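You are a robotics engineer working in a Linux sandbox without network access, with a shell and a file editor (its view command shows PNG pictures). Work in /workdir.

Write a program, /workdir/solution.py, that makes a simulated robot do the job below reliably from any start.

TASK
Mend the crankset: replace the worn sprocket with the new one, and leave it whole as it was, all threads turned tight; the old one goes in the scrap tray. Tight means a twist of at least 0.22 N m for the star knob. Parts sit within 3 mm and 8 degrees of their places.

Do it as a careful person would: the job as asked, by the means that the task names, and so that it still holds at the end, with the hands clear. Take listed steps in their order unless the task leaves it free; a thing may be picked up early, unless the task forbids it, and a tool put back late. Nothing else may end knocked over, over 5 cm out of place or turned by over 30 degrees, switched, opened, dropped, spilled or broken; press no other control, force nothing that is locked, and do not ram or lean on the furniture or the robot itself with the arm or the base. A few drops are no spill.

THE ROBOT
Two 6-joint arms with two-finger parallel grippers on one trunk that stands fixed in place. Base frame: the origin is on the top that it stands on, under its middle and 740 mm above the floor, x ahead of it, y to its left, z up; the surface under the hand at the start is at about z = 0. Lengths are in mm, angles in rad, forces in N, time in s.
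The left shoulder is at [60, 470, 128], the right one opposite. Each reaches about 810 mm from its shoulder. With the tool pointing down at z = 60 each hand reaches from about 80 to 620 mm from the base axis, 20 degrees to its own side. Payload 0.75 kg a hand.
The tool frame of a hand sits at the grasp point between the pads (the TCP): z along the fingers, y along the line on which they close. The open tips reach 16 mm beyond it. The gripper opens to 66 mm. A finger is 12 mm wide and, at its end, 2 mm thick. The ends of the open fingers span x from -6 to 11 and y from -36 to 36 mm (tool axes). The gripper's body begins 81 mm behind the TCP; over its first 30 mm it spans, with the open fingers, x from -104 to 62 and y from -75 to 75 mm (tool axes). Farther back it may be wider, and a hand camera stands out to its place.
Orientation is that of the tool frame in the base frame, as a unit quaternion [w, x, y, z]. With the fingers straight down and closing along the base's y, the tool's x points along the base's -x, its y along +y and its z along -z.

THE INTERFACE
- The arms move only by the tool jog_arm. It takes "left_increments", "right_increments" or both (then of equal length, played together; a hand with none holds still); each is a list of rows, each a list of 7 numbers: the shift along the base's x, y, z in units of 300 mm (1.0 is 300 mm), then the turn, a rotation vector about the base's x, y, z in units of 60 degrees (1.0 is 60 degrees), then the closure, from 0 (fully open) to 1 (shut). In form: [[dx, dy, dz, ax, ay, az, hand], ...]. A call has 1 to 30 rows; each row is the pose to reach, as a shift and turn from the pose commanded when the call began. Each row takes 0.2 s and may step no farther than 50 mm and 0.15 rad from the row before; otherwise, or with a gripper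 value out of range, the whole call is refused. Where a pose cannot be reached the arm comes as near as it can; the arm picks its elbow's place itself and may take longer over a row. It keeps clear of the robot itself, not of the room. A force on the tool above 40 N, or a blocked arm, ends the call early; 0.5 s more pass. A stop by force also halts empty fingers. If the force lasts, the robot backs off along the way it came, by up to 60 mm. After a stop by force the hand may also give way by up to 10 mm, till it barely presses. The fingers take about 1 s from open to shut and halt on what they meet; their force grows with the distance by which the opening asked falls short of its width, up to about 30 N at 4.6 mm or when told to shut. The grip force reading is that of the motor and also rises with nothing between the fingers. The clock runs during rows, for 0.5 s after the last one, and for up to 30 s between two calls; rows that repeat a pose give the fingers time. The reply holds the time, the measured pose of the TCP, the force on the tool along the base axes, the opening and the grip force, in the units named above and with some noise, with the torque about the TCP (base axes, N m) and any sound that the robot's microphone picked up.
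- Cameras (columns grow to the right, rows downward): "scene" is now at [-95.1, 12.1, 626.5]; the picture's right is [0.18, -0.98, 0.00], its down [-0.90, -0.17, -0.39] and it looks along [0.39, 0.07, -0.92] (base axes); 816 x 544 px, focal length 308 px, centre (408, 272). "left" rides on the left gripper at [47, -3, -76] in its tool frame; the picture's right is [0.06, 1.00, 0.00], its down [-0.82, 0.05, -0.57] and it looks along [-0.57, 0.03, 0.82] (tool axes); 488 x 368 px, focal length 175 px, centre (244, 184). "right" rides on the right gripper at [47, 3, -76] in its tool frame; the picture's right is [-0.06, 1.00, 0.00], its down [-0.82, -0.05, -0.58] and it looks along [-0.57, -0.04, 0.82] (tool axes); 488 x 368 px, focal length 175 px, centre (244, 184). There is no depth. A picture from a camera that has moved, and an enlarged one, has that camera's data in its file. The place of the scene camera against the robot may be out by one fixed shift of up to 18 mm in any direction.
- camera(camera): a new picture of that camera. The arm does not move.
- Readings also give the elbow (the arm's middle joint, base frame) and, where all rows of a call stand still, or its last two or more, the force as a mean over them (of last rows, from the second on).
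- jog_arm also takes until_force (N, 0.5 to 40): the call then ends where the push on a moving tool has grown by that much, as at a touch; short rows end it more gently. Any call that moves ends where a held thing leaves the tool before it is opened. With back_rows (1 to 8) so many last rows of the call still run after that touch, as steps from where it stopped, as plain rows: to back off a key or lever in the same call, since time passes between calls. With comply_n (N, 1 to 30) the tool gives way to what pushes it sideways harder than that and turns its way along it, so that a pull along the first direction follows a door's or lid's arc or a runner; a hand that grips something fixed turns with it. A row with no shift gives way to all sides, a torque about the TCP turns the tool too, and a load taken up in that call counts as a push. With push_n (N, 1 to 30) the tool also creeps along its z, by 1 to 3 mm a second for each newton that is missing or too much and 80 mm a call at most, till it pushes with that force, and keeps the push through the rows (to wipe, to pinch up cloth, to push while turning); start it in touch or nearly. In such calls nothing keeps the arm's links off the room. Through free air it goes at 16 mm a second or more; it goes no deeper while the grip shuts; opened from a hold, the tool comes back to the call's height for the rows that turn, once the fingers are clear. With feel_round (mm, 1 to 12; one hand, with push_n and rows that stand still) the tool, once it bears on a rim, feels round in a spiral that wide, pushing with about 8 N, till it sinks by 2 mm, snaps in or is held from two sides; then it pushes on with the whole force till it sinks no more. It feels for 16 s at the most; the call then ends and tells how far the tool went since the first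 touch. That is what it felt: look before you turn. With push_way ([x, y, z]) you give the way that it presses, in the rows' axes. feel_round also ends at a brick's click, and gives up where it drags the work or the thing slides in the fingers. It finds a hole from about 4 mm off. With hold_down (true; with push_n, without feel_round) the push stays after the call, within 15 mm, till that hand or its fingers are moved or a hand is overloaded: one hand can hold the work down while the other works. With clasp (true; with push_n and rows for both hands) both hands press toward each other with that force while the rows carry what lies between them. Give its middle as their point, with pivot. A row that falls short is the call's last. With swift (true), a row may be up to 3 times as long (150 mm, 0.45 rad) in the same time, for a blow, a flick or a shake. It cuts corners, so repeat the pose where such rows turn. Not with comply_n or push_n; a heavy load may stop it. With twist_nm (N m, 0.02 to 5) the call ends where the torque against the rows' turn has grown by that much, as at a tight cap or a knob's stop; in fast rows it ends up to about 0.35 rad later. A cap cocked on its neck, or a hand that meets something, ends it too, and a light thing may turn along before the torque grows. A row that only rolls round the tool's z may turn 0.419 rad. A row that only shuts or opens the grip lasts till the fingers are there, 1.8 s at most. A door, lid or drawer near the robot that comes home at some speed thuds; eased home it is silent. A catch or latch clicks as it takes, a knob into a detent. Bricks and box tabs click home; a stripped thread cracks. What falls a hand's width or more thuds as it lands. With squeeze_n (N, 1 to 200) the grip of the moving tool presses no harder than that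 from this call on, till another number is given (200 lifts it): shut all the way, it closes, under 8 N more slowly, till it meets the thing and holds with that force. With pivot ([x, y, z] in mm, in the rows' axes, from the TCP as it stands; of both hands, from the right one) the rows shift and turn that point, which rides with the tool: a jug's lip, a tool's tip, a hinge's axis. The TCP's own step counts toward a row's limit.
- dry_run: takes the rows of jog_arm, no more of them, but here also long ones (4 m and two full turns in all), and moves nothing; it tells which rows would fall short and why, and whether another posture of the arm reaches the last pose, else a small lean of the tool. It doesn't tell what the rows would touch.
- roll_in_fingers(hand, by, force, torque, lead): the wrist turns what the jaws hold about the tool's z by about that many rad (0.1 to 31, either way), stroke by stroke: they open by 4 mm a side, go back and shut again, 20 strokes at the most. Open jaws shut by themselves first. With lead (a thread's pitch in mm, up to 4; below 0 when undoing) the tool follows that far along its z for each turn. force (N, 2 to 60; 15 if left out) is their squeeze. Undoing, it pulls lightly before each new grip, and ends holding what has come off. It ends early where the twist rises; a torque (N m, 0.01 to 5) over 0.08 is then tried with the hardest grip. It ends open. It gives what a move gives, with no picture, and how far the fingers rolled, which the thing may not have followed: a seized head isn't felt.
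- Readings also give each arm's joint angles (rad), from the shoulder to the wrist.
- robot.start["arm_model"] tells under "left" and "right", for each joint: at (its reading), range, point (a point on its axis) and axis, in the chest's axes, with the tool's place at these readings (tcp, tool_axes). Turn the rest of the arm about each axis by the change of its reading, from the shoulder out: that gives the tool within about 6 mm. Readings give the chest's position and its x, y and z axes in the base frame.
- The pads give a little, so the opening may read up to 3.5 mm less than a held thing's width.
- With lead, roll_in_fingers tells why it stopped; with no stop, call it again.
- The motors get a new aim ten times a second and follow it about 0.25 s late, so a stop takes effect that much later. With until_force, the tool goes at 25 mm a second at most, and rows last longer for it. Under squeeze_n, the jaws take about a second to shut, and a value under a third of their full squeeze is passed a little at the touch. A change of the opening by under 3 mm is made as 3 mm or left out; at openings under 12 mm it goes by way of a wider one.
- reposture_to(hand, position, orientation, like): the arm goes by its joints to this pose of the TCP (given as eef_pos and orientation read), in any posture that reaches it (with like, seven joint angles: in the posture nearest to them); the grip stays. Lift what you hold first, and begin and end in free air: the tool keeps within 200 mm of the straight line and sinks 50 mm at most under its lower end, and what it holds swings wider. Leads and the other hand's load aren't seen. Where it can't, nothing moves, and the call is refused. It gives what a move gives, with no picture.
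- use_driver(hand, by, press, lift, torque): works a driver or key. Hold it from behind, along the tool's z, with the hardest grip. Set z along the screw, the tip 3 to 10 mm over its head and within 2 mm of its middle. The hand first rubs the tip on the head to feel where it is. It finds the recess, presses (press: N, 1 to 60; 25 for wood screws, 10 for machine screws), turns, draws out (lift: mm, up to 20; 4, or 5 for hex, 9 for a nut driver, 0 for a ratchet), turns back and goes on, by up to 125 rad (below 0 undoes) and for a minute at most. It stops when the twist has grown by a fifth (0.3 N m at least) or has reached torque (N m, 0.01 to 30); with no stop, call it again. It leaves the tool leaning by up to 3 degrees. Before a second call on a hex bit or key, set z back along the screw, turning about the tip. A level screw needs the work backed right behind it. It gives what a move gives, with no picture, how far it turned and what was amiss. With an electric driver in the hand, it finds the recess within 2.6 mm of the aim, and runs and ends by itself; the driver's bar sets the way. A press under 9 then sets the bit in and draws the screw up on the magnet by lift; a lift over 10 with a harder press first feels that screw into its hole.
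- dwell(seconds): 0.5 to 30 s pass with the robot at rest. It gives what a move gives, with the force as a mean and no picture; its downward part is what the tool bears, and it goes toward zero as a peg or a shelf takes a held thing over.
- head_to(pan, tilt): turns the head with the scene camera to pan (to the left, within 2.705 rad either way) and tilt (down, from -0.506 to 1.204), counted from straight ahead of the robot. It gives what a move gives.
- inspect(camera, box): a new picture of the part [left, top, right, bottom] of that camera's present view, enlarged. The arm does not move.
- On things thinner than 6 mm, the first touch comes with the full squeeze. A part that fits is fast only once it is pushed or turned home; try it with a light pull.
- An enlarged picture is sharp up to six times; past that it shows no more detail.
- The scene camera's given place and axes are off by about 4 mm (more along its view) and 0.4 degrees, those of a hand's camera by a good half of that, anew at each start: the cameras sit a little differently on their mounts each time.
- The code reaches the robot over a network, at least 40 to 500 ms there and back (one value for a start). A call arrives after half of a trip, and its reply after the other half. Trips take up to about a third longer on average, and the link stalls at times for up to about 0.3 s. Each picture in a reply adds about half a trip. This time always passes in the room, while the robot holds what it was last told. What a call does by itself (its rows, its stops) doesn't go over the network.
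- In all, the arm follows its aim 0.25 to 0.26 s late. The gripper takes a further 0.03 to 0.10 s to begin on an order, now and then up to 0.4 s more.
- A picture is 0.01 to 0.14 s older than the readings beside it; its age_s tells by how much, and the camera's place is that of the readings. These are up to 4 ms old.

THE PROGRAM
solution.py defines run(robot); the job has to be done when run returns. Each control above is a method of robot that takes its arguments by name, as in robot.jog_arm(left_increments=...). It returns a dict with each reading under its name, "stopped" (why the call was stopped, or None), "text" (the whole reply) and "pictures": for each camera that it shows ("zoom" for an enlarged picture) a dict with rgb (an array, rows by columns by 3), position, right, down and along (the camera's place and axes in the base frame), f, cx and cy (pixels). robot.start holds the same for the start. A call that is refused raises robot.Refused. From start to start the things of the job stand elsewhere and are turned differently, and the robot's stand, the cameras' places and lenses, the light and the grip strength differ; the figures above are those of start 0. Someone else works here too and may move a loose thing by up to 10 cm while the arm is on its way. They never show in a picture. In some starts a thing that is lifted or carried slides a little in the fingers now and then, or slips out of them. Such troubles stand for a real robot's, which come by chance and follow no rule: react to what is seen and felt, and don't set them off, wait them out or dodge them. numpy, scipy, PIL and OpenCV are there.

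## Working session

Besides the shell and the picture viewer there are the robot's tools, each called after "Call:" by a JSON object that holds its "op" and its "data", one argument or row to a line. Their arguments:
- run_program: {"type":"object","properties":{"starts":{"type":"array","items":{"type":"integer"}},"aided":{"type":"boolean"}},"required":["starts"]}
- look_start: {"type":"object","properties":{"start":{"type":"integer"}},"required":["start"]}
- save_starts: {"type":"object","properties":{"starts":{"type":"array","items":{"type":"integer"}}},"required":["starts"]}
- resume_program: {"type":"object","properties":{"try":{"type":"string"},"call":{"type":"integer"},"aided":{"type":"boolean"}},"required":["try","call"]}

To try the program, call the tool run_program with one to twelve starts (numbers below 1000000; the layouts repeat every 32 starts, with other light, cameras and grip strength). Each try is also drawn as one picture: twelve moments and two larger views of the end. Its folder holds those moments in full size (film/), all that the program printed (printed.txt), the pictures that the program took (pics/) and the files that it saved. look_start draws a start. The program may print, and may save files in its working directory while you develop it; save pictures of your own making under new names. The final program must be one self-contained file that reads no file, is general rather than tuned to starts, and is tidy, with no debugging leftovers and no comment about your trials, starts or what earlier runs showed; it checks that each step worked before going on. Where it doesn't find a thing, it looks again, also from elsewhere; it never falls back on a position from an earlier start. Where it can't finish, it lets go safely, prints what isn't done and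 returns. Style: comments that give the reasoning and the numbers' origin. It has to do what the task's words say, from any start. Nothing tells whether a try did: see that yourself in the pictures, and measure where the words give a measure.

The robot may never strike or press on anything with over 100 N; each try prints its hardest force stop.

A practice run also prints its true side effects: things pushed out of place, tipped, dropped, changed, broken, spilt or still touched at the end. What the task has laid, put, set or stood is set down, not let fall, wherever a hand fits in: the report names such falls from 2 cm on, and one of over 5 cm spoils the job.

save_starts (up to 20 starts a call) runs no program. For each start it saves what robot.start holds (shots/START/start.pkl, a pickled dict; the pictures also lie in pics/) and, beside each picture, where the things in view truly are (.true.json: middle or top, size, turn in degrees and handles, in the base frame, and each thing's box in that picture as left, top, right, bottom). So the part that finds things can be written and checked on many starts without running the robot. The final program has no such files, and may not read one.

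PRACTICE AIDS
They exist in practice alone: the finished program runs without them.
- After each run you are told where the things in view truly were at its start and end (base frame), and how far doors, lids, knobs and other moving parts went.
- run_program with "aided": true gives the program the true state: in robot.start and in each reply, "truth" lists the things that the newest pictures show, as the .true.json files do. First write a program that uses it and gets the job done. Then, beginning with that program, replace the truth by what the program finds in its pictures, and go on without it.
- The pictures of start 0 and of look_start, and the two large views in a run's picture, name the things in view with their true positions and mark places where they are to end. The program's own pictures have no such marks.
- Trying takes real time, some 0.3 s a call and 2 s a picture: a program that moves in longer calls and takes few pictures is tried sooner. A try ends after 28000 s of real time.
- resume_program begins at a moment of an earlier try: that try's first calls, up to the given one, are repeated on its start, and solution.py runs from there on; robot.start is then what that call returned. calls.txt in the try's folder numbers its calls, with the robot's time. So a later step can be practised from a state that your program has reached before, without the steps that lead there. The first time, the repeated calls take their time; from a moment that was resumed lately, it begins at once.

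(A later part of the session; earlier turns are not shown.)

```bash
cd /workdir && cat src/4_arm.py
```

```text
# --------------------------------------------------------------------------------- arm

JOINTS = [0, 1, 3, 4, 5, 6]     # the model lists seven, of which the third is locked
LAST_JOINT = np.eye(6)[5]
WRIST = 200                     # from the TCP back to the wrist's pitch axis, by the arm model
ROLL_LIMIT = 2.85               # of the last joint, 0.2 rad short of its stop
# How far each joint's aim must lead before its friction gives way; refined while working.
FRICTION = np.array([2.5, 13.5, 9.0, 3.5, 6.0, 2.0]) / 1000
# Likely sizes of an arm's errors: six joint offsets, the camera's seat against the fingers
# (once measured on them), its turn in the mount, and the sag of shoulder and elbow.
ERROR_SIZES = np.r_[0.015, 0.01, 0.01, 0.03, 0.02, 0.06, 0.4, 0.2, 0.5, [0.004] * 3, 0.01, 0.01]


class Lost(Exception):
    """The part is no longer in the fingers."""


class Arm:
    """One arm with its gripper and camera.

    Paths are planned in joint angles, where friction can be allowed for, and are sent as
    the tool poses of these angles. `q` is the reading and `aim` what was last commanded.
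    """

    def __init__(self, robot, side):
        self.robot, self.side = robot, side
        model, chest = robot.start["arm_model"][side], np.array(robot.start["chest position"])
        axes = np.array(model["axis"])[JOINTS]
        # The arms are mirror images. Here the last joint of both counts anticlockwise from above.
        self.senses = np.r_[np.ones(5), np.sign(axes[5, 2])]
        self.axes = self.senses[:, None] * axes / norm(axes, axis=1, keepdims=True)
        self.points = np.array(model["point"])[JOINTS] + chest
        self.shoulder = self.points[1]
        self.q_model = self.senses * np.array(model["at"])[JOINTS]
        self.tool = pose(model["tcp"] + chest, nearest_rotation(np.transpose(model["tool_axes"])))
        self.wide = View(robot.start["pictures"][side])
        self.mount = inv(self.tool) @ self.wide.pose
        self.rest = downward([self.shoulder[0] + 235, self.shoulder[1], 315], 0)
        self.errors = np.zeros(len(ERROR_SIZES))
        self.camera_seat = np.zeros(3)      # as measured on the fingers
        self.trim = np.eye(4)               # what remains of the error at the shaft
        self.calibrated = self.aim_known = False
        self.read(robot.start)
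        self.aim = self.q.copy()
        self.closure = 0.0
        # Each joint rests with aim - q within sag +- friction. These two are tracked per joint.
        self.band = np.column_stack([np.zeros(6), FRICTION])
        self.band_doubt = np.array([np.diag([w, 0.4 * w]) ** 2 for w in FRICTION])
        self.part = self.in_hand = None     # what it holds, and that part's pose in the tool frame

    # ------------------------------------------------------------------ kinematics

    def forward(self, q):
        """The tool's nominal pose at these angles, and its Jacobian."""
        T, columns = np.eye(4), []
        for R, axis, point in zip(rotation(self.axes * (q - self.q_model)[:, None]), self.axes, self.points):
            columns.append((T[:3, :3] @ axis, apply(T, point)))
            T = T @ pose(point - R @ point, R)
        T = T @ self.tool
        axes, points = np.array(columns).transpose(1, 0, 2)
        return T, np.hstack([np.cross(axes, T[:3, 3] - points), axes]).T

    def inverse(self, goal, q):
        for _ in range(30):
            T, J = self.forward(q)
            miss = np.r_[goal[:3, 3] - T[:3, 3], rotvec(goal[:3, :3] @ T[:3, :3].T)]
            step = np.linalg.lstsq(J, miss, rcond=None)[0]
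            q = q + step / max(1, abs(step).max() / 0.3)
            if abs(step).max() < 1e-4:
                break
        return q

    def offsets(self, q, errors):
        stretch = (norm((self.forward(q)[0][:3, 3] - self.shoulder)[:2]) - 280) / 300
        return errors[:6] + stretch * np.r_[0, errors[12:14], 0, 0, 0]

    def hand(self, q=None):
        """Where the fingers truly are, as far as is known."""
        q = self.q if q is None else q
        return self.trim @ self.forward(q + self.offsets(q, self.errors))[0]

    def camera(self, q, errors):
        tool = self.forward(q + self.offsets(q, errors))[0]
        return self.trim @ tool @ pose(errors[6:9]) @ self.mount @ pose(axes=rotation(errors[9:12]))

    def joints_for(self, H, near):
        q = self.inverse(inv(self.trim) @ H, near + self.errors[:6])
        return q - self.offsets(q - self.errors[:6], self.errors)

    def sideways(self, q, xy, point=(0, 0, 0)):
        """Change q so that a point of the hand comes over xy, by the base and wrist joints alone.

        These two follow steps of a tenth of a millimetre; shoulder and elbow stick and jump.
        """
        q = q.copy()
        q[[0, 4]] += np.linalg.solve(self.forward(q)[1][:2, [0, 4]], xy - apply(self.hand(q), point)[:2])
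        return q

    def polar(self, H):
        """A hand pose as bearing and distance from the shoulder, height, roll and lean."""
        x, y = H[:2, 3] - self.shoulder[:2]
        bearing, yaw = np.arctan2(y, x), yaw_of(H)
        lean = rotvec(H @ downward((0, 0, 0), yaw).T)
        return np.r_[bearing, np.hypot(x, y), H[2, 3], wrap(yaw - bearing), lean]

    def path(self, A, B, step):
        """Poses from A to B round the shoulder, which never cross the last joint's stop."""
        a, b = self.polar(A), self.polar(B)
        d = b - a
        rows = max(norm([d[0] * max(a[1], b[1]), d[1], d[2]]) / step,
                   abs(d[0] + d[3]) / 0.12, norm(d[4:]) / 0.04, 1)
        poses = []
        for bearing, distance, z, roll, *lean in np.linspace(a, b, int(np.ceil(rows)) + 1)[1:]:
            xy = self.shoulder[:2] + distance * np.array([np.cos(bearing), np.sin(bearing)])
            poses.append(pose([*xy, z], rotation(lean)) @ downward((0, 0, 0), bearing + roll))
        return poses

    def ceiling(self, xy):
        """The greatest height of the TCP over xy with the hand pointing down. By the arm model
        the wrist gets 606 mm from the shoulder; 14 mm less keeps the elbow bent."""
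        distance = norm(np.asarray(xy)[..., :2] - self.shoulder[:2], axis=-1)
        return self.shoulder[2] - WRIST + np.sqrt(np.maximum(592 ** 2 - distance ** 2, 0))

    def over(self, H, z):
        """The upright hand over H at height z, or as near that as it gets."""
        return downward([*H[:2, 3], min(z, self.ceiling(H[:2, 3]))], yaw_of(H))

    def reaches(self, xy, yaw=None, z=100, spare=0.0):
        """A quick test for many upright poses at once, with `spare` rad of roll left over."""
        x, y = np.moveaxis(np.asarray(xy)[..., :2] - self.shoulder[:2], -1, 0)
        within = (np.hypot(x, y) > 105) & (self.ceiling(xy) > z)
        return within if yaw is None else within & (abs(wrap(yaw - np.arctan2(y, x))) < ROLL_LIMIT - spare)

    def can_take(self, H):
        """The full test of a pose: the wrist well away from its stops and from stretching out,
        and the robot's own word that it stays clear of its body, also 5 mm lower."""
        bearing, _, _, roll, *_ = self.polar(H)
        above = self.joints_for(self.over(H, 220), np.r_[bearing * self.axes[0, 2], 0, 1.8, 0, 1.4, roll])
        q = self.joints_for(raised(H, -5), above)
        if not (abs(q[3]) < 1.15 and 0.4 < q[4] < 2.05 and max(abs(q[5]), abs(roll)) < ROLL_LIMIT):
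            return False
        rows = self.rows([*np.linspace(self.aim, above, 9), *np.linspace(above, q, 3)])
        return "12 (" not in self.robot.dry_run(**rows)["text"]     # it lists the rows that fall short

    def shape(self, gap=None, H=downward(0, 0)):
        """The hand at H, with its load, as upright cylinders (x, y, radius, bottom)."""
        g = (max(self.gap, 66 * (1 - self.closure)) if gap is None else gap) / 2
        finger = [(0, g + 3, 8, 16), (0, g + 8, 13, 2), (-5, g + 14, 20, -18), (-5, g + 30, 26, -40)]
        body = [(0, 0, 40, -55), (45, 0, 22, -62), (-45, 0, 28, -78), (-80, 0, 28, -78)]
        body += [(0, 0, 40, z) for z in (-110, -165, -220)]
        discs = [(H, disc) for disc in body + [(x, s * y, r, z) for x, y, r, z in finger for s in (1, -1)]]
        if self.part:
            discs += [(H @ self.in_hand, disc) for disc in self.part.body[:, :4]]
        cylinders = []
        for T, (x, y, r, z) in discs:
            x, y, z = apply(T, (x, y, z))
            cylinders.append((x, y, r, z - r * np.sin(tilt_of(T))))
        return cylinders

    # --------------------------------------------------------------------- sensing

    def read(self, reply):
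        def reading(name):
            return np.array(reply[f"{self.side}_{name}"])
        # The tool's pose is given more finely than the joint angles, which only seed the solution.
        axes = Rotation.from_quat(np.roll(reading("orientation"), -1)).as_matrix()
        seed = self.senses * reading("joint angles")[JOINTS]
        self.q = self.inverse(pose(reading("eef_pos"), axes), seed)
        self.twist = float(reading("wrist_torque")[2])
        self.gap = float(reading("finger_gap"))
        self.force = reading("wrist_force")  #DEV

    def look(self, points=None, past_load=False):
        """A picture of the hand's camera, enlarged to these points. The fingers are left out,
        and with `past_load` also what they hold."""
        self.wide.pose = self.camera(self.q, self.errors)
        box = None if points is None else self.wide.box_round(points)
        if box is None or box[2] - box[0] > 0.9 * self.wide.size[0]:
            view = View(self.robot.camera(camera=self.side)["pictures"][self.side])
        else:
            view = View(self.robot.inspect(camera=self.side, box=box)["pictures"]["zoom"])
        self.q = self.inverse(view.pose @ inv(self.mount), self.q)
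        view.pose = self.camera(self.q, self.errors)
        g = self.gap / 2 - 0.7
        finger = np.array([(7, g, 17), (7, g + 6.5, 17), (17, g + 28, -33), (17, 90, -40),
                           (-28, 90, -50), (-29, g + 7, -50), (-3.5, g, 17)])
        for side in (1, -1):
            view.cover(apply(self.hand(), finger * [1, side, 1]), convex=False)
        if past_load and self.part:
            view.hide(self.part, self.held())
        dev_look(self, view)  #DEV
        return view

    def held(self):
        """The pose of the part in the fingers."""
        return self.hand() @ self.in_hand

    def placing(self, spot):
        """The hand's pose that puts its part on a spot. With a round part the hand takes the spot's turn."""
        hand = inv(self.in_hand)
        return spot @ pose(yaw=-yaw_of(hand) * self.part.round) @ hand

    def holds_well(self):
        """The pads cover about 15 mm of a part; after a slide of half that it wants a new grip."""
        return norm(apply(self.in_hand, self.part.grip)) < 8 and np.pi - tilt_of(self.in_hand) < 0.2

    # ---------------------------------------------------------------------- moving

    def rows(self, aims):
        """These joint aims as the argument of a move."""
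        start = self.forward(self.aim)[0]
        rows = [np.r_[(T - start)[:3, 3] / 300, rotvec(T[:3, :3] @ start[:3, :3].T) * 3 / np.pi, self.closure]
                for T in (self.forward(aim)[0] for aim in aims)]
        return {f"{self.side}_increments": np.array(rows).tolist()}

    def send(self, aims):
        """Play these joint aims, with rows put in where a step is too long. Tell if all were played."""
        rows, last = [], self.aim
        for aim in aims:
            step = inv(self.forward(last)[0]) @ self.forward(aim)[0]
            most = 0.4 if np.array_equal(aim[:5], last[:5]) else 0.14
            count = 1 + int(max(norm(step[:3, 3]) / 45, norm(rotvec(step)) / most))
            rows += list(np.linspace(last, aim, count + 1)[1:])
            last = aim
        for call in np.array_split(rows, (len(rows) + 29) // 30):
            reply = self.robot.jog_arm(**self.rows(call))
            self.read(reply)
            self.aim = call[-1]
            # Even a push of 40 N leaves the joints within 0.06 rad of their aims.
            cut_short = reply["stopped"] or "out of reach" in reply["text"] or \
                abs(self.aim - self.q)[:5].max() > 0.12
            if cut_short:
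                note("STOPPED", reply["stopped"], [l for l in reply["text"].splitlines() if "out of" in l], self.hand()[:3, 3], (self.aim - self.q) * 1e3)  #DEV
                self.aim, self.aim_known = self.q.copy(), False
            if self.part and (self.gap < self.part.width - 7 or "left the tool" in reply["text"]):
                raise Lost
            if cut_short:
                return False
        return True

    def follow(self, path, free=True, eagerness=8):
        """Move through these joint angles, each joint's aim leading by its friction."""
        sag, friction = self.band.T
        start = last = self.q
        lead, aims = np.clip(self.aim - self.q - sag, -friction, friction), []
        for q in path:
            lead = np.clip(lead + eagerness * (q - last), -friction, friction)
            aims.append(q + sag + lead)
            last = q
        done = self.send(aims + aims[-1:] * 2)
        if done and free:
            self.learn_band(np.sign(lead) * (abs(lead) >= friction) * (abs(self.q - start) > 0.002))
        return done

    def learn_band(self, directions):
        """A joint that has slid through free air rests at the edge of its band: a Kalman update."""
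        for j, way in enumerate(directions):
            lead, (sag, friction), doubt = self.aim[j] - self.q[j], self.band[j], self.band_doubt[j]
            doubt += np.diag([0.08 * FRICTION[j], 0.03 * FRICTION[j]]) ** 2
            if abs(lead - sag) > friction:
                way = np.sign(lead - sag)
            if way:
                row = np.array([1, way])
                gain = doubt @ row / (row @ doubt @ row + (0.1 * FRICTION[j] + 0.0003) ** 2)
                self.band[j] += gain * np.clip(lead - row @ self.band[j], -FRICTION[j], FRICTION[j])
                self.band[j, 1] = np.clip(self.band[j, 1], 0.2 * FRICTION[j], 2.5 * FRICTION[j])
                doubt -= np.outer(gain, row @ doubt)

    def move(self, *corners, step=25, free=True):
        """Go through these hand poses, at `step` mm a row."""
        here, q, path = self.hand(), self.q, []
        for corner in corners:
            path += path[-1:]               # a pause, or the lagging arm would cut the corner
            for H in self.path(here, corner, step):
                q = self.joints_for(H, q)
                path.append(q)
            here = corner
        return self.follow(path, free)

    def rise(self, by, step=10):
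        H = self.hand()
        self.move(at_height(H, self.over(H, H[2, 3] + by)[2, 3]), step=step, free=False)

    def reach(self, H, within=0.8, step=10, free=True):
        """Go to H and correct until the TCP, or the held part's hole, is `within` mm sideways."""
        point = self.in_hand[:3, 3] if self.part else (0, 0, 0)
        goal = apply(H, point)[:2]
        if norm((H - self.hand())[:3, 3]) > 3 or norm(rotvec(inv(H) @ self.hand())) > 0.02:
            if not self.move(H, step=step, free=free):
                return
        for attempt in range(6):
            change = self.joints_for(H, self.q) - self.q
            # The sticky joints are left alone when nearly right, and more so with each attempt.
            change[abs(change) < (1 + 0.5 * attempt) * np.array([0, 3, 3, 4, 0, 4]) / 1000] = 0
            if norm(apply(self.hand(), point)[:2] - goal) < within and not change[[1, 2, 3, 5]].any():
                break
            change = self.sideways(self.q + change, goal, point) - self.q
            if not self.follow([self.q + change * (abs(change) > 0.0004)], free, eagerness=100):
                break
        note("    reach", attempt, dev_err(self.hand(), H), self.force.round())  #DEV

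    def lower(self, H, push=2.5):
        """Sink toward H, never aiming more than `push` mm (about 3 N each) below the hand.
        Tell whether it got there; if not, the hand stays pressing on what stopped it."""
        while True:
            z = self.hand()[2, 3]
            if z < H[2, 3] + 1.5:
                return True
            step = min(push, z - H[2, 3] + 0.5)
            self.move(at_height(H, z - step), step=3, free=False)
            note("    lower", round(step, 1), dev_err(self.hand(), H), self.force.round())  #DEV
            if z - self.hand()[2, 3] < 0.3 * step:
                return False

    def roll(self, angle, rate=0.3):
        """Turn the last joint alone, anticlockwise seen from above, at `rate` rad a row."""
        turns = np.linspace(0, angle, int(np.ceil(abs(angle) / rate)) + 1)[1:]
        return self.send([self.aim + t * LAST_JOINT for t in [*turns, angle]])

    def open(self, gap):
        self.part, self.closure = None, max(0.0, 1 - gap / 66)
        self.send([self.aim])

    def shut(self):
        self.closure = 1.0
        self.send([self.aim] * 2)

    # ----------------------------------------------------------------- calibration

    def find_aim(self):
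        """Find the commanded pose, which rows count from but no reading tells. Needs free air.

        A fading shake leaves every joint in the middle of its friction band. Of the lean that
        then remains, the part that turns with the hand is an error of `aim`; the rest is sag.
        """
        swing = np.array([8, 25, 18, 12, 16, 8]) / 1000
        middle = np.clip(self.q[5], 1 - ROLL_LIMIT, ROLL_LIMIT - 1)
        system, leans = [], []
        for roll in (middle - 1, middle + 1):
            self.roll(roll - self.aim[5])
            self.send([self.aim + swing * (-1) ** k * (1 - k / 13) for k in range(14) for _ in range(2)])
            commanded = self.forward(self.aim)[0][:3, :3]
            system.append(np.hstack([commanded[:2, :2], np.eye(2)]))
            leans += list(rotvec(self.forward(self.q)[0][:3, :3] @ commanded.T)[:2])
        error = np.r_[np.linalg.solve(np.vstack(system), leans)[:2], 0]
        self.aim = self.inverse(self.forward(self.aim)[0] @ pose(axes=rotation(error)), self.aim)
        self.band[:, 0] = self.aim - self.q
        self.aim_known = True
        note("aim", error * 1e3, self.band.T * 1e3)  #DEV

    def seat_camera(self):
        """Measure the camera's place against the fingertips that it sees."""
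        tips = finger_outline(self.gap)
        view = self.look(apply(self.hand(), np.vstack([1.2 * tips[:, :3] + [x, 0, 0] for x in (-10, 10)])))
        view.pose, view.open[3:-3, 3:-3] = self.mount, 1
        T = search(view, lambda eye: tips, [np.eye(4)], 6)
        T, quality = refine([view], lambda eye: tips, T, [5, 5, 5, 0.001, 0.001, 0.001], reaches=(6, 4, 3, 2, 2))
        note("seat", -T[:3, 3], quality)  #DEV
        if quality > 0.5:
            self.errors[6:9] = self.camera_seat = -T[:3, 3]

    def calibrate(self, sightings, guess, size):
        """Fit the arm's errors to sightings (quality, q, pose in the camera's frame) of a thing
        of about that size which lies level on the bench. Give its pose and the misfit left."""
        expected = np.r_[np.zeros(6), self.camera_seat, np.zeros(9)]
        sizes = np.r_[ERROR_SIZES, 15, 15, 1, 1.8 / size]
        middle = pose([0, 0, 0.65 * size])

        def thing(x):
            return pose(x[14:17]) @ guess @ pose(yaw=x[17])

        def misses(x):
            rows = []
            for _, q, seen in sightings:    # their own scatter is 0.25 mm
                miss = inv(thing(x) @ middle) @ self.camera(q, x) @ seen @ middle
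                rows += [miss[:3, 3] / 0.25, size * rotvec(miss) / 0.25]
            return np.concatenate(rows + [(x - expected) / sizes])
        x = least_squares(misses, np.r_[self.errors, np.zeros(4)], x_scale=sizes, loss="soft_l1", f_scale=2).x
        self.errors = x[:14]
        note("calib", np.degrees(x[:6]), x[6:9], thing(x)[:3, 3], np.degrees(yaw_of(thing(x))).round(1), "rms", round(norm(misses(x)[:-18]) / np.sqrt(6 * len(sightings) + 1), 2))  #DEV
        return thing(x), 0.25 * norm(misses(x)[:-18]) / np.sqrt(max(6 * len(sightings), 1))


class Room:
    """The heights of all that stands on the bench, to keep the hands clear of it."""

    def __init__(self, cylinders, card):
        heights = np.where(card, 270.0, 0.0)
        for x, y, r, top in sorted(cylinders, key=lambda c: c[3]):
            row, column = cell_of((x, y))
            cv2.circle(heights, (int(column), int(row)), int(round(r / CELL)), round(top), -1)
        self.levels = np.unique(heights)[:-1]
        self.heights = heights  #DEV
        self.distances = np.array([distance_to(heights > level) for level in self.levels])

    def clearance(self, shape, xy, yaw, z):
        """Least sideways gap between a hand's cylinders and all that comes within 6 mm under them."""
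        ahead = np.stack([np.cos(yaw), np.sin(yaw)], -1)
        least = np.inf
        for x, y, r, bottom in shape:
            level = np.searchsorted(self.levels, np.clip(z + bottom - 6, 0, 600), side="right") - 1
            centre = xy + x * ahead + y * ahead[..., ::-1] * [-1, 1]
            least = np.minimum(least, self.distances[(level, *cell_of(centre))] - r)
        return least
```

```bash
cd /workdir && sed -n 1,400p src/5_job.py
```

```text
# ------------------------------------------------------------------------------- bench

GOOD = 0.52     # share of matching edge points from which a fit is believed; wrong ones stay under 0.4


class Bench:
    """Where the things are, how they are found, and how the hands get about among them."""

    def __init__(self, robot):
        self.robot = robot
        self.parts = make_parts()
        self.knob, self.crank, self.spacer, self.worn, self.new, self.tray = self.parts
        self.arms = [Arm(robot, side) for side in ("left", "right")]
        self.main, self.helper = self.arms  # the arm at the crankset, and the other one
        self.stand = None                   # the pose of the stand, which is screwed to the bench
        self.scene = None                   # the latest picture of the scene camera
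        self.scene_shift = np.zeros(3)      # of that camera against the main arm
        self.bare = None                    # maps of the empty bench and of the instruction card
        self.card = np.zeros(GRID.shape[:2], bool)

    def stack(self):
        return [part for part in self.parts if part.place == "shaft"]

    def seated(self, part):
        part.place, part.pose = "shaft", raised(self.stand, part.seat)

    def other(self, arm):
        return self.helper if arm is self.main else self.main

    # -------------------------------------------------------------- finding things

    def look_at_scene(self, points=None):
        if points is None:
            view = self.scene = View(self.robot.camera(camera="scene")["pictures"]["scene"])
        else:
            box = self.scene.box_round(points)
            view = View(self.robot.inspect(camera="scene", box=box)["pictures"]["zoom"])
        view.pose[:3, 3] += self.scene_shift
        dev_look(None, view)  #DEV
        return view

    def find_crankset(self):
        """A red knob over a rusty disc, with an orange handle 100 mm off, that fits the outline."""
        stack = [self.worn, self.spacer, self.crank, self.knob]

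        def outline(eye):
            crank, knob = [part.outline(eye - [0, 0, part.seat]) + [0, 0, part.seat, 0, 0, 0]
                           for part in (self.crank, self.knob)]
            return np.vstack([stand_outline(stack)(eye), crank[crank[:, 0] > 30], knob[::2]])
        for pan in (0.0, 0.4, -0.4):
            self.robot.head_to(pan=pan, tilt=1.2)
            scene = self.look_at_scene()
            knobs, handles, discs = [TopView(scene, part.seat + part.colour[2][2]).patches(*part.colour[:2])
                                     for part in (self.knob, self.crank, self.worn)]
            trios = [(norm(k - d) + abs(norm(h - d) - 100), *(k + d) / 2, *(h - d))
                     for k in knobs for h in handles for d in discs]
            for _, x, y, dx, dy in sorted(trios)[:2]:
                guess = pose([x, y, 0], yaw=np.arctan2(dy, dx))
                view = self.look_at_scene(around(guess, 100, 130))
                T = search(view, outline, self.crank.turns(guess, 0.6), 30)
                T, quality = refine([view], outline, T, [20, 20, 20, 0.003, 0.003, 0.1])
                note("crankset", T[:3, 3], np.degrees(yaw_of(T)).round(1), round(quality, 2))  #DEV
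                if quality > GOOD:
                    self.scene_shift[2] -= T[2, 3]
                    self.stand = level(T)
                    for part in stack:
                        self.seated(part)
                    return
        raise GiveUp("the crankset was not found")

    def spot(self, part, view, enlarge):
        """Look for a part on the bench: by its colour, then by its outline in an enlargement."""
        colour, radius, patch = part.upright.colour
        if part is self.tray:
            found = TopView(view, patch[2]).red_rectangle((158, 168))   # its walls add to its size
            part.pose = part.pose if found is None else found
            return
        eye = view.pose[:3, 3]

        def in_line(point, z):
            return (eye + (point - eye) * (z - eye[2]) / (point[2] - eye[2])) * [1, 1, 0]
        known = [in_line(apply(other.pose, other.colour[2]), patch[2]) for other in self.parts[:5]
                 if other is not part and other.pose is not None and other.colour[0] == colour]
        places = [np.r_[xy, patch[2]] for xy in TopView(view, patch[2]).patches(colour, radius, ~self.card)
                  if all(norm(other[:2] - xy) > 15 for other in known)]
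        closeups, best = {}, (0, part.posture, part.pose)
        for part.posture, (k, place) in product(part.postures, enumerate(places)):
            if k not in closeups:
                closeups[k] = enlarge(around(pose(in_line(place, 10)), radius + patch[0] + 25, 30))
                for other in self.stack():
                    closeups[k].hide(other, other.pose)
            x, y, z = part.colour[2]
            guesses = [T @ pose([-x, -y, 0]) for T in part.turns(pose(in_line(place, z)))]
            T = search(closeups[k], part.outline, guesses, 20)
            T, quality = refine([closeups[k]], part.outline, T, [20, 20, 5, 0.01, 0.01, 0.1], level(T))
            note("spot", part.name, round(np.degrees(tilt_of(part.frame))), T[:3, 3], np.degrees(yaw_of(T)).round(), round(quality, 2))  #DEV
            # A wrong posture tends to fit only off the bench's level.
            merit = quality - 0.015 * abs(T[2, 3])
            if quality > GOOD and abs(T[2, 3]) < 15 and merit > best[0]:
                best = merit, part.posture, level(T)
                if quality > 0.78:
                    break
        _, part.posture, part.pose = best

    def still_there(self, part, view):
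        colour, radius, patch = part.colour
        x, y, z = apply(part.pose, patch)
        return any(norm(found - [x, y]) < 15
                   for found in TopView(view, z).patches(colour, radius, ~self.card))

    def survey(self):
        """With the arms out of the way, note the bare bench and any part that has been moved."""
        for arm in self.arms:
            self.withdraw(arm)
        scene = self.look_at_scene()
        for part in self.parts:
            if part.place == "bench":
                if part.pose is None or part is self.tray or not self.still_there(part, scene):
                    self.spot(part, scene, self.look_at_scene)
        if self.new.pose is not None and not self.card.any():
            # The steel of the stand and of the new sprocket may gleam as white as the card.
            steel = [norm(GRID - T[:2, 3], axis=2) < r for T, r in ((self.stand, 100), (self.new.pose, 65))]
            self.card = TopView(scene, 0).white_sheets(np.any(steel, axis=0))
        self.bare = TopView(scene, 0, blur=1.5).bare()

    def find(self, part):
        """Find a part anew: with the scene camera, then with the hand's from several sides."""
        part.place, part.pose = "bench", None
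        self.survey()
        if part.pose is None:
            for pan in (0.5, -0.5, 0.0):
                self.robot.head_to(pan=pan, tilt=1.2)
                if part.pose is None:
                    self.spot(part, self.look_at_scene(), self.look_at_scene)
        arm = self.main
        for yaw in np.arange(6) * np.pi / 3:
            H = self.stand @ pose(yaw=yaw) @ downward([60, 0, 230], 0)
            if part.pose is None and arm.reaches(H[:2, 3], yaw_of(H), 230):
                if self.room().clearance(arm.shape(66), H[:2, 3], yaw_of(H), 230) > 10:
                    arm.open(66)
                    self.travel(arm, H)
                    self.spot(part, arm.look(), arm.look)
        if part.pose is None:
            raise GiveUp(f"the {part.name} was not found lying where it can be taken")

    def locate(self, arm, part, reach=20):
        """Measure a part on the bench from close above, where the arm's own error cancels."""
        view = arm.look(part.surroundings(part.pose, reach), past_load=True)
        guesses = part.turns(part.pose, np.pi if part.period < np.pi else 0.4)
        T = search(view, part.outline, guesses, reach)
        # Only the tray is large enough for its height and lean to show in one picture.
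        doubt = [20, 20, 15, 0.06, 0.06, 0.1] if part is self.tray else [20, 20, 3, 0.015, 0.015, 0.1]
        T, quality = refine([view], part.outline, T, doubt, at_height(T, part.pose[2, 3]))
        note("  locate", part.name, T[:3, 3], dev_err(T, part.pose), round(quality, 2), dev_true(part))  #DEV
        if quality > GOOD:
            part.pose = T
        return quality > GOOD

    def find_on_shaft(self, part):
        """Look for a part at any height on the shaft, from over it; tell whether it is there."""
        arm, heights, fits = self.main, np.arange(part.seat, STUD_TOP, 8), []
        self.travel(arm, self.stand @ downward([part.grip[0], 0, 168], 0))
        view = arm.look(np.vstack([part.surroundings(raised(self.stand, z), 8) for z in heights]))
        for z in heights:
            guess, outline = raised(self.stand, z), outline_on_shaft(part, z)
            T = search(view, outline, part.turns(guess, np.pi / 2 if z > SHOULDER - 8 else 0.1), 5)
            # A part that sticks part way is canted, and so is the crank by its handle's weight.
            lean = 0.1 if part is self.crank or z > part.seat else 0.02
            fits.append(refine([view], outline, T, [2, 2, 6, lean, lean, 1], guess))
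        T, quality = max(fits, key=lambda fit: fit[1] * (apart(fit[0], self.stand) < 5))
        note("  shaft", part.name, dev_err(T, raised(self.stand, part.seat)), round(quality, 2), dev_true(part))  #DEV
        if quality > GOOD and apart(T, self.stand) < 5:
            part.place, part.pose = "shaft", T
            return True
        return False

    def measure_grip(self, arm):
        """Measure how the part sits in the fingers, for it may have slid; tell if that worked."""
        part, guess = arm.part, arm.held()
        view = arm.look(np.vstack([part.surroundings(raised(guess, z), 9) for z in (0, -10)]))
        guesses = part.turns(guess, np.pi if part is self.knob else 0.1)
        if part is self.crank:              # it may tip between the pads
            guesses = [arm.hand() @ leaning(a) @ arm.in_hand for a in np.linspace(-0.32, 0.32, 17)]
        outline = outline_on_shaft(part, guess[2, 3]) if apart(guess, self.stand) < 5 else part.outline
        lean = 0.01 if part in (self.knob, self.spacer) else 0.1
        for slid in (0, 8, 16):
            T = search(view, outline, [raised(T, -slid) for T in guesses], 8)
            T, quality = refine([view], outline, T, [3, 3, 3, lean, lean, 1], raised(guess, -slid),
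                                part.grip * [1, 1, 0.6])
            note("  grip", part.name, dev_err(T, guess), (inv(arm.hand()) @ T)[:3, 3], round(quality, 2), arm.gap, dev_true(part))  #DEV
            if quality > GOOD:
                arm.in_hand = inv(arm.hand()) @ T
                return True
        return False

    def sight_stand(self, arm):
        """Trim away what error the arm has here, by the stand as it now shows."""
        view = arm.look(apply(self.stand, rectangle(58, 78, 8, 2, 0)[:, :3]), past_load=True)
        outline = stand_outline(self.stack())
        fits = [refine([view], outline, T, [1, 1, 1, 0.005, 0.005, 0.005], self.stand, (0, 0, 130),
                       (10, 7, 5, 3, 2, 2)) for T in (self.stand, search(view, outline, [self.stand], 8))]
        T, quality = fits[1] if fits[1][1] > fits[0][1] + 0.05 else fits[0]
        note("  stand", dev_err(T @ pose([0, 0, 104]), self.stand @ pose([0, 0, 104])), round(quality, 2))  #DEV
        if quality > GOOD:
            arm.trim = self.stand @ inv(T) @ arm.trim

    def calibrate(self, arm, outline, thing, size, above):
        """Calibrate an arm on a thing from poses round `above`, and give the thing's pose."""
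        rise = min(60, arm.ceiling(above[:2, 3]) - above[2, 3] - 20)
        inward = (arm.shoulder - above[:3, 3]) * [1, 1, 0]
        inward *= 30 / norm(inward)
        arm.open(66)
        self.travel(arm, raised(above, rise))
        arm.find_aim()
        sightings, guess, misfit = [], thing, 0
        for shift, yaw in (((0, 0, rise), 0), ((0, 0, 15), 0.7), (inward + [0, 0, 25], -0.7), (0, 0)):
            place, yaws = above[:3, 3] + shift, yaw_of(above) + np.linspace(yaw, 0, 5)
            clear = self.room().clearance(arm.shape(), place[:2], yaws, place[2] + 10) > 8
            arm.move(downward(place, [*yaws[clear & arm.reaches(place, yaws, 0)], yaws[-1]][0]))
            if not arm.camera_seat.any():
                arm.seat_camera()
            view = arm.look(around(thing, 105, 0))
            # Until the first sighting the hand may lean about its wrist by 6 degrees and more.
            wrist = raised(arm.hand(), WRIST)[:3, 3]
            guesses = [thing] if sightings else [
                pose(wrist, rotation([a, b, 0])) @ pose(-wrist) @ thing @ pose(yaw=c)
                for a in (0, -0.07, 0.07) for b in (0, -0.07, 0.07) for c in np.linspace(-0.15, 0.15, 7)]
            T, quality = refine([view], outline, search(view, outline, guesses, 30),
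                                [20, 20, 20, 0.1, 0.1, 0.1], reaches=(10, 8, 6, 4, 3, 2, 2))
            note("sighting", round(quality, 2))  #DEV
            if quality > GOOD:
                sightings.append((quality, arm.q, inv(view.pose) @ T))
                thing, misfit = arm.calibrate(sightings, guess, size)
                if misfit > 1:              # mm; they disagree, so the poorest fit was a wrong one
                    sightings = sorted(sightings, key=lambda sighting: sighting[0])[1:]
                    thing, misfit = arm.calibrate(sightings, guess, size)
        arm.calibrated = len(sightings) >= 3 and misfit <= 1
        return thing

    # -------------------------------------------------------------------- planning

    def room(self, without=None, planned=()):
        """The obstacles, but for one part, and with parts at `planned` poses as well."""
        # The trunk is a pole that leans backward from its foot; the arms have feet of their own.
        cylinders = [(0, 0, 56, 12), (0, 0, 34, 230)] + [(x, 0, 34, 700) for x in (-40, -80, -120, -160)]
        for x, y, _ in (arm.shoulder for arm in self.arms):
            cylinders += [(x, y, 105, 30), (x, y, 65, 200), (x - 140, y, 60, 90)]
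        bodies = [(self.stand, [(x, y, 30, 0, 11) for x in (-28, 0, 28) for y in (-48, -16, 16, 48)]),
                  (self.stand, [(0, 0, 48, 0, 36), (0, 0, 9, 0, STUD_TOP)])]
        bodies += [(part.pose, part.body) for part in self.parts
                   if part is not without and part.place != "hand" and part.pose is not None]
        bodies += [(T, part.upright.body) for part, T in planned]
        for T, body in bodies:
            for x, y, r, _, top in body:
                x, y, top = apply(T, (x, y, top))
                cylinders.append((x, y, r, top))
        return Room(cylinders, self.card)

    def travel(self, arm, goal):
        """Go up, across and down to a hand pose, as low as keeps clear of everything."""
        room, shape = self.room(), arm.shape()

        def clearance(poses):
            places = np.array([H[:3, 3] for H in poses])
            yaws = np.array([yaw_of(H) for H in poses])
            return room.clearance(shape, places[:, :2], yaws, places[:, 2] - 5).min()
        for higher in (0, 60):
            start, ways = arm.hand(), []
            # A detour close by the shoulder leads round the card, which stands farther out.
            bearing = -1.25 * np.sign(arm.shoulder[1])
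            roll = (arm.polar(start)[3] + arm.polar(goal)[3]) / 2
            detour = pose(arm.shoulder, yaw=bearing) @ downward([230, 0, 0], roll)
            # An end may lie close to the card or the pole; the way need not be clearer than that.
            enough = min(12, clearance([arm.over(H, max(H[2, 3], 200)) for H in (start, goal)]) - 4)
            lowest = max(start[2, 3], goal[2, 3]) + higher
            for z in np.arange(lowest, max(lowest, 325) + 1, 12):
                for stops in ([start, goal], [start, detour, goal]):
                    corners = [arm.over(H, z) for H in stops]
                    poses = [H for a, b in zip(corners, corners[1:]) for H in arm.path(a, b, 12)]
                    ways.append((min(clearance(poses), enough), corners))
                if max(way[0] for way in ways) >= enough:
                    break
            corners = max(ways, key=lambda way: way[0])[1]
            note("  travel", goal[:3, 3].round(), np.degrees(yaw_of(goal)).round(), "z", corners[0][2, 3].round(), len(corners), round(max(way[0] for way in ways)), round(enough))  #DEV
            if arm.move(*corners, goal):
                return
        raise GiveUp(f"the {arm.side} arm's way is blocked")

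    def withdraw(self, arm):
        """Take the hand back in front of its shoulder, where it hides nothing."""
        if apart(arm.hand(), arm.rest) > 120 or arm.hand()[2, 3] < 250:
            roll = np.clip(arm.polar(arm.hand())[3], -ROLL_LIMIT, ROLL_LIMIT)
            self.travel(arm, downward(arm.rest[:3, 3], roll))
        if arm.calibrated and not arm.aim_known and not arm.part:
            arm.find_aim()

    def hold_for(self, arm, part):
        """The roomiest hold on a part on the bench that the arm can take, and the hand's pose."""
        room, place, yaw = self.room(without=part), apply(part.pose, part.grip), yaw_of(part.pose)

        def cost(hold):
            clear = room.clearance(arm.shape(part.width + 20, hold.hand), place[:2], yaw, place[2])
            turn = abs(wrap(yaw + yaw_of(hold.hand) - yaw_of(arm.hand())))
            return hold.cost - min(clear, 20) + 2 * turn * part.round
        for hold in sorted(part.holds, key=cost):
            H = pose(place, yaw=yaw) @ hold.hand
            if arm.can_take(H):
                note("  grasp", "ODD" if hold.then else "", round(np.degrees(np.pi - tilt_of(H))), hold.cost, "room", room.clearance(arm.shape(part.width + 20, hold.hand), place[:2], yaw, place[2]).round())  #DEV
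                return hold, H
        raise GiveUp(f"the {part.name} lies where the hand cannot get at it")

    def parking_spot(self, part):
        """A spot for a part off the shaft. The larger ones that are still to come choose first."""
        planned = []
        for other in (self.worn, self.crank, self.knob, self.spacer):
            if other is part or other.place == "shaft":
                planned.append((other, self.free_spot(self.main, other, other is self.worn, planned)))
        return dict(planned)[part]

    def free_spot(self, arm, part, between=False, planned=()):
        """A pose for the part on bare bench, with room for the hand as it holds it now and as it
        will take it again. With `between`, both arms should reach it; without, that space is left free."""
        rebuilt = [(other, raised(self.stand, other.seat)) for other in (self.new, self.crank, self.knob)]
        room = self.room(part, [*rebuilt, *planned])
        xy = GRID[::3, ::3].reshape(-1, 2)
        xy = xy[arm.reaches(xy, z=140) & self.bare[cell_of(xy)] & (abs(xy[:, 1]) < abs(arm.shoulder[1]))]
        xy, yaws = xy[:, None], np.arange(12) * np.pi / 6
        under_grip = pose(part.grip * [-1, -1, 0])
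        hands = [raised(part.holds[0].hand, part.grip[2])] + ([arm.placing(under_grip)] if arm.part else [])
        load = [(x - part.grip[0], y, r, 0) for x, y, r, _, _ in part.body]
        gap = room.clearance(sum((arm.shape(part.width + 20, H) for H in hands), load), xy, yaws, 0)
        margin = Room([], ~self.bare).clearance(load, xy, yaws, 0)
        least = np.minimum(gap, margin + 4)
        # Clearance counts most; then a short way, and keeping off the arm's own foot.
        score = 4 * np.minimum(least, 12) + np.minimum(least, 28) - 3 * abs(wrap(yaws - yaw_of(self.stand)))
        stretch = norm(xy - arm.shoulder[:2], axis=2)
        score -= 0.1 * norm(xy - self.stand[:2, 3], axis=2) + 0.3 * np.maximum(245 - stretch, 0)
        shared = self.other(arm).reaches(xy, z=150)
        score += 45 * shared if between else -0.2 * np.maximum(150 - abs(xy[..., 1]), 0)
        usable = np.all([least >= 2] + [arm.reaches(xy, yaws + yaw_of(H), spare=0.3) for H in hands], axis=0)
        while usable.any():
            i, j = np.unravel_index(np.where(usable, score, -np.inf).argmax(), score.shape)
            place = pose([*xy[i, 0], 0], yaw=yaws[j])
            if all(arm.can_take(place @ H) for H in hands):
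                note("spot for", part.name, xy[i, 0], np.degrees(yaws[j]).round(), gap[i, j].round(), margin[i, j].round())  #DEV
                return place @ under_grip
            usable[norm(xy - xy[i], axis=2)[:, 0] < 35, j] = False
        raise GiveUp(f"there is no room on the bench for the {part.name}")


# --------------------------------------------------------------------------------- job

STROKE = 2 * np.pi / 3      # one turn of the wrist on the knob: two of its six lobes
STROKES = 18                # the knob has 7.5 mm of the stud's thread in it when tight
SEATED = 6.5                # a part stuck on the shoulder is 15 mm high or more, the loose crank up to 4
KNOB_OPENING = 54.0         # 5 mm a side clear of the knob's lobes
TIGHT = 0.38                # the 0.22 N m asked, plus five times the noise of the twist reading


class Job(Bench):
    """The handling of the parts, and the order of the work."""

    def __init__(self, robot):
        super().__init__(robot)
        self.engaged = STROKES              # how many strokes the knob is into its thread
        self.steps = [(self.remove, part) for part in (self.knob, self.crank, self.spacer, self.worn)]
        self.steps += [(self.fit, part) for part in (self.new, self.spacer, self.crank, self.knob)]
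        self.steps += [(self.scrap, self.worn)]

    # --------------------------------------------------------- to and from the bench

    def grasp(self, arm, part):
        """Shut the fingers; tell whether they hold something of the part's width."""
        arm.shut()
        note("  shut", part.name, arm.gap, arm.force.round())  #DEV
        if not part.fills(arm.gap):
            return False
        arm.part, arm.in_hand, part.place = part, inv(arm.hand()) @ part.pose, "hand"
        arm.in_hand[1, 3] -= apply(arm.in_hand, part.grip)[1]       # the fingers centre it
        return True

    def release(self, arm, place):
        part = arm.part
        arm.move(arm.hand(), free=False)    # ease off first, or the hand springs down
        part.place, part.pose = place, arm.held()
        arm.open(part.width + 16)
        arm.rise(45)

    def pick_up(self, arm, part, alone=False):
        """Take a part from the bench. If it is too far, the other arm first lays it nearer."""
        for _ in range(12):
            if not arm.reaches(apply(part.pose, part.grip), z=80 if alone else 115):
                if alone:
                    raise GiveUp(f"the {part.name} lies out of reach")
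                self.survey()
                other = self.other(arm)
                self.pick_up(other, part, alone=True)
                self.park(other, self.free_spot(other, part, between=True))
                self.survey()
                continue
```

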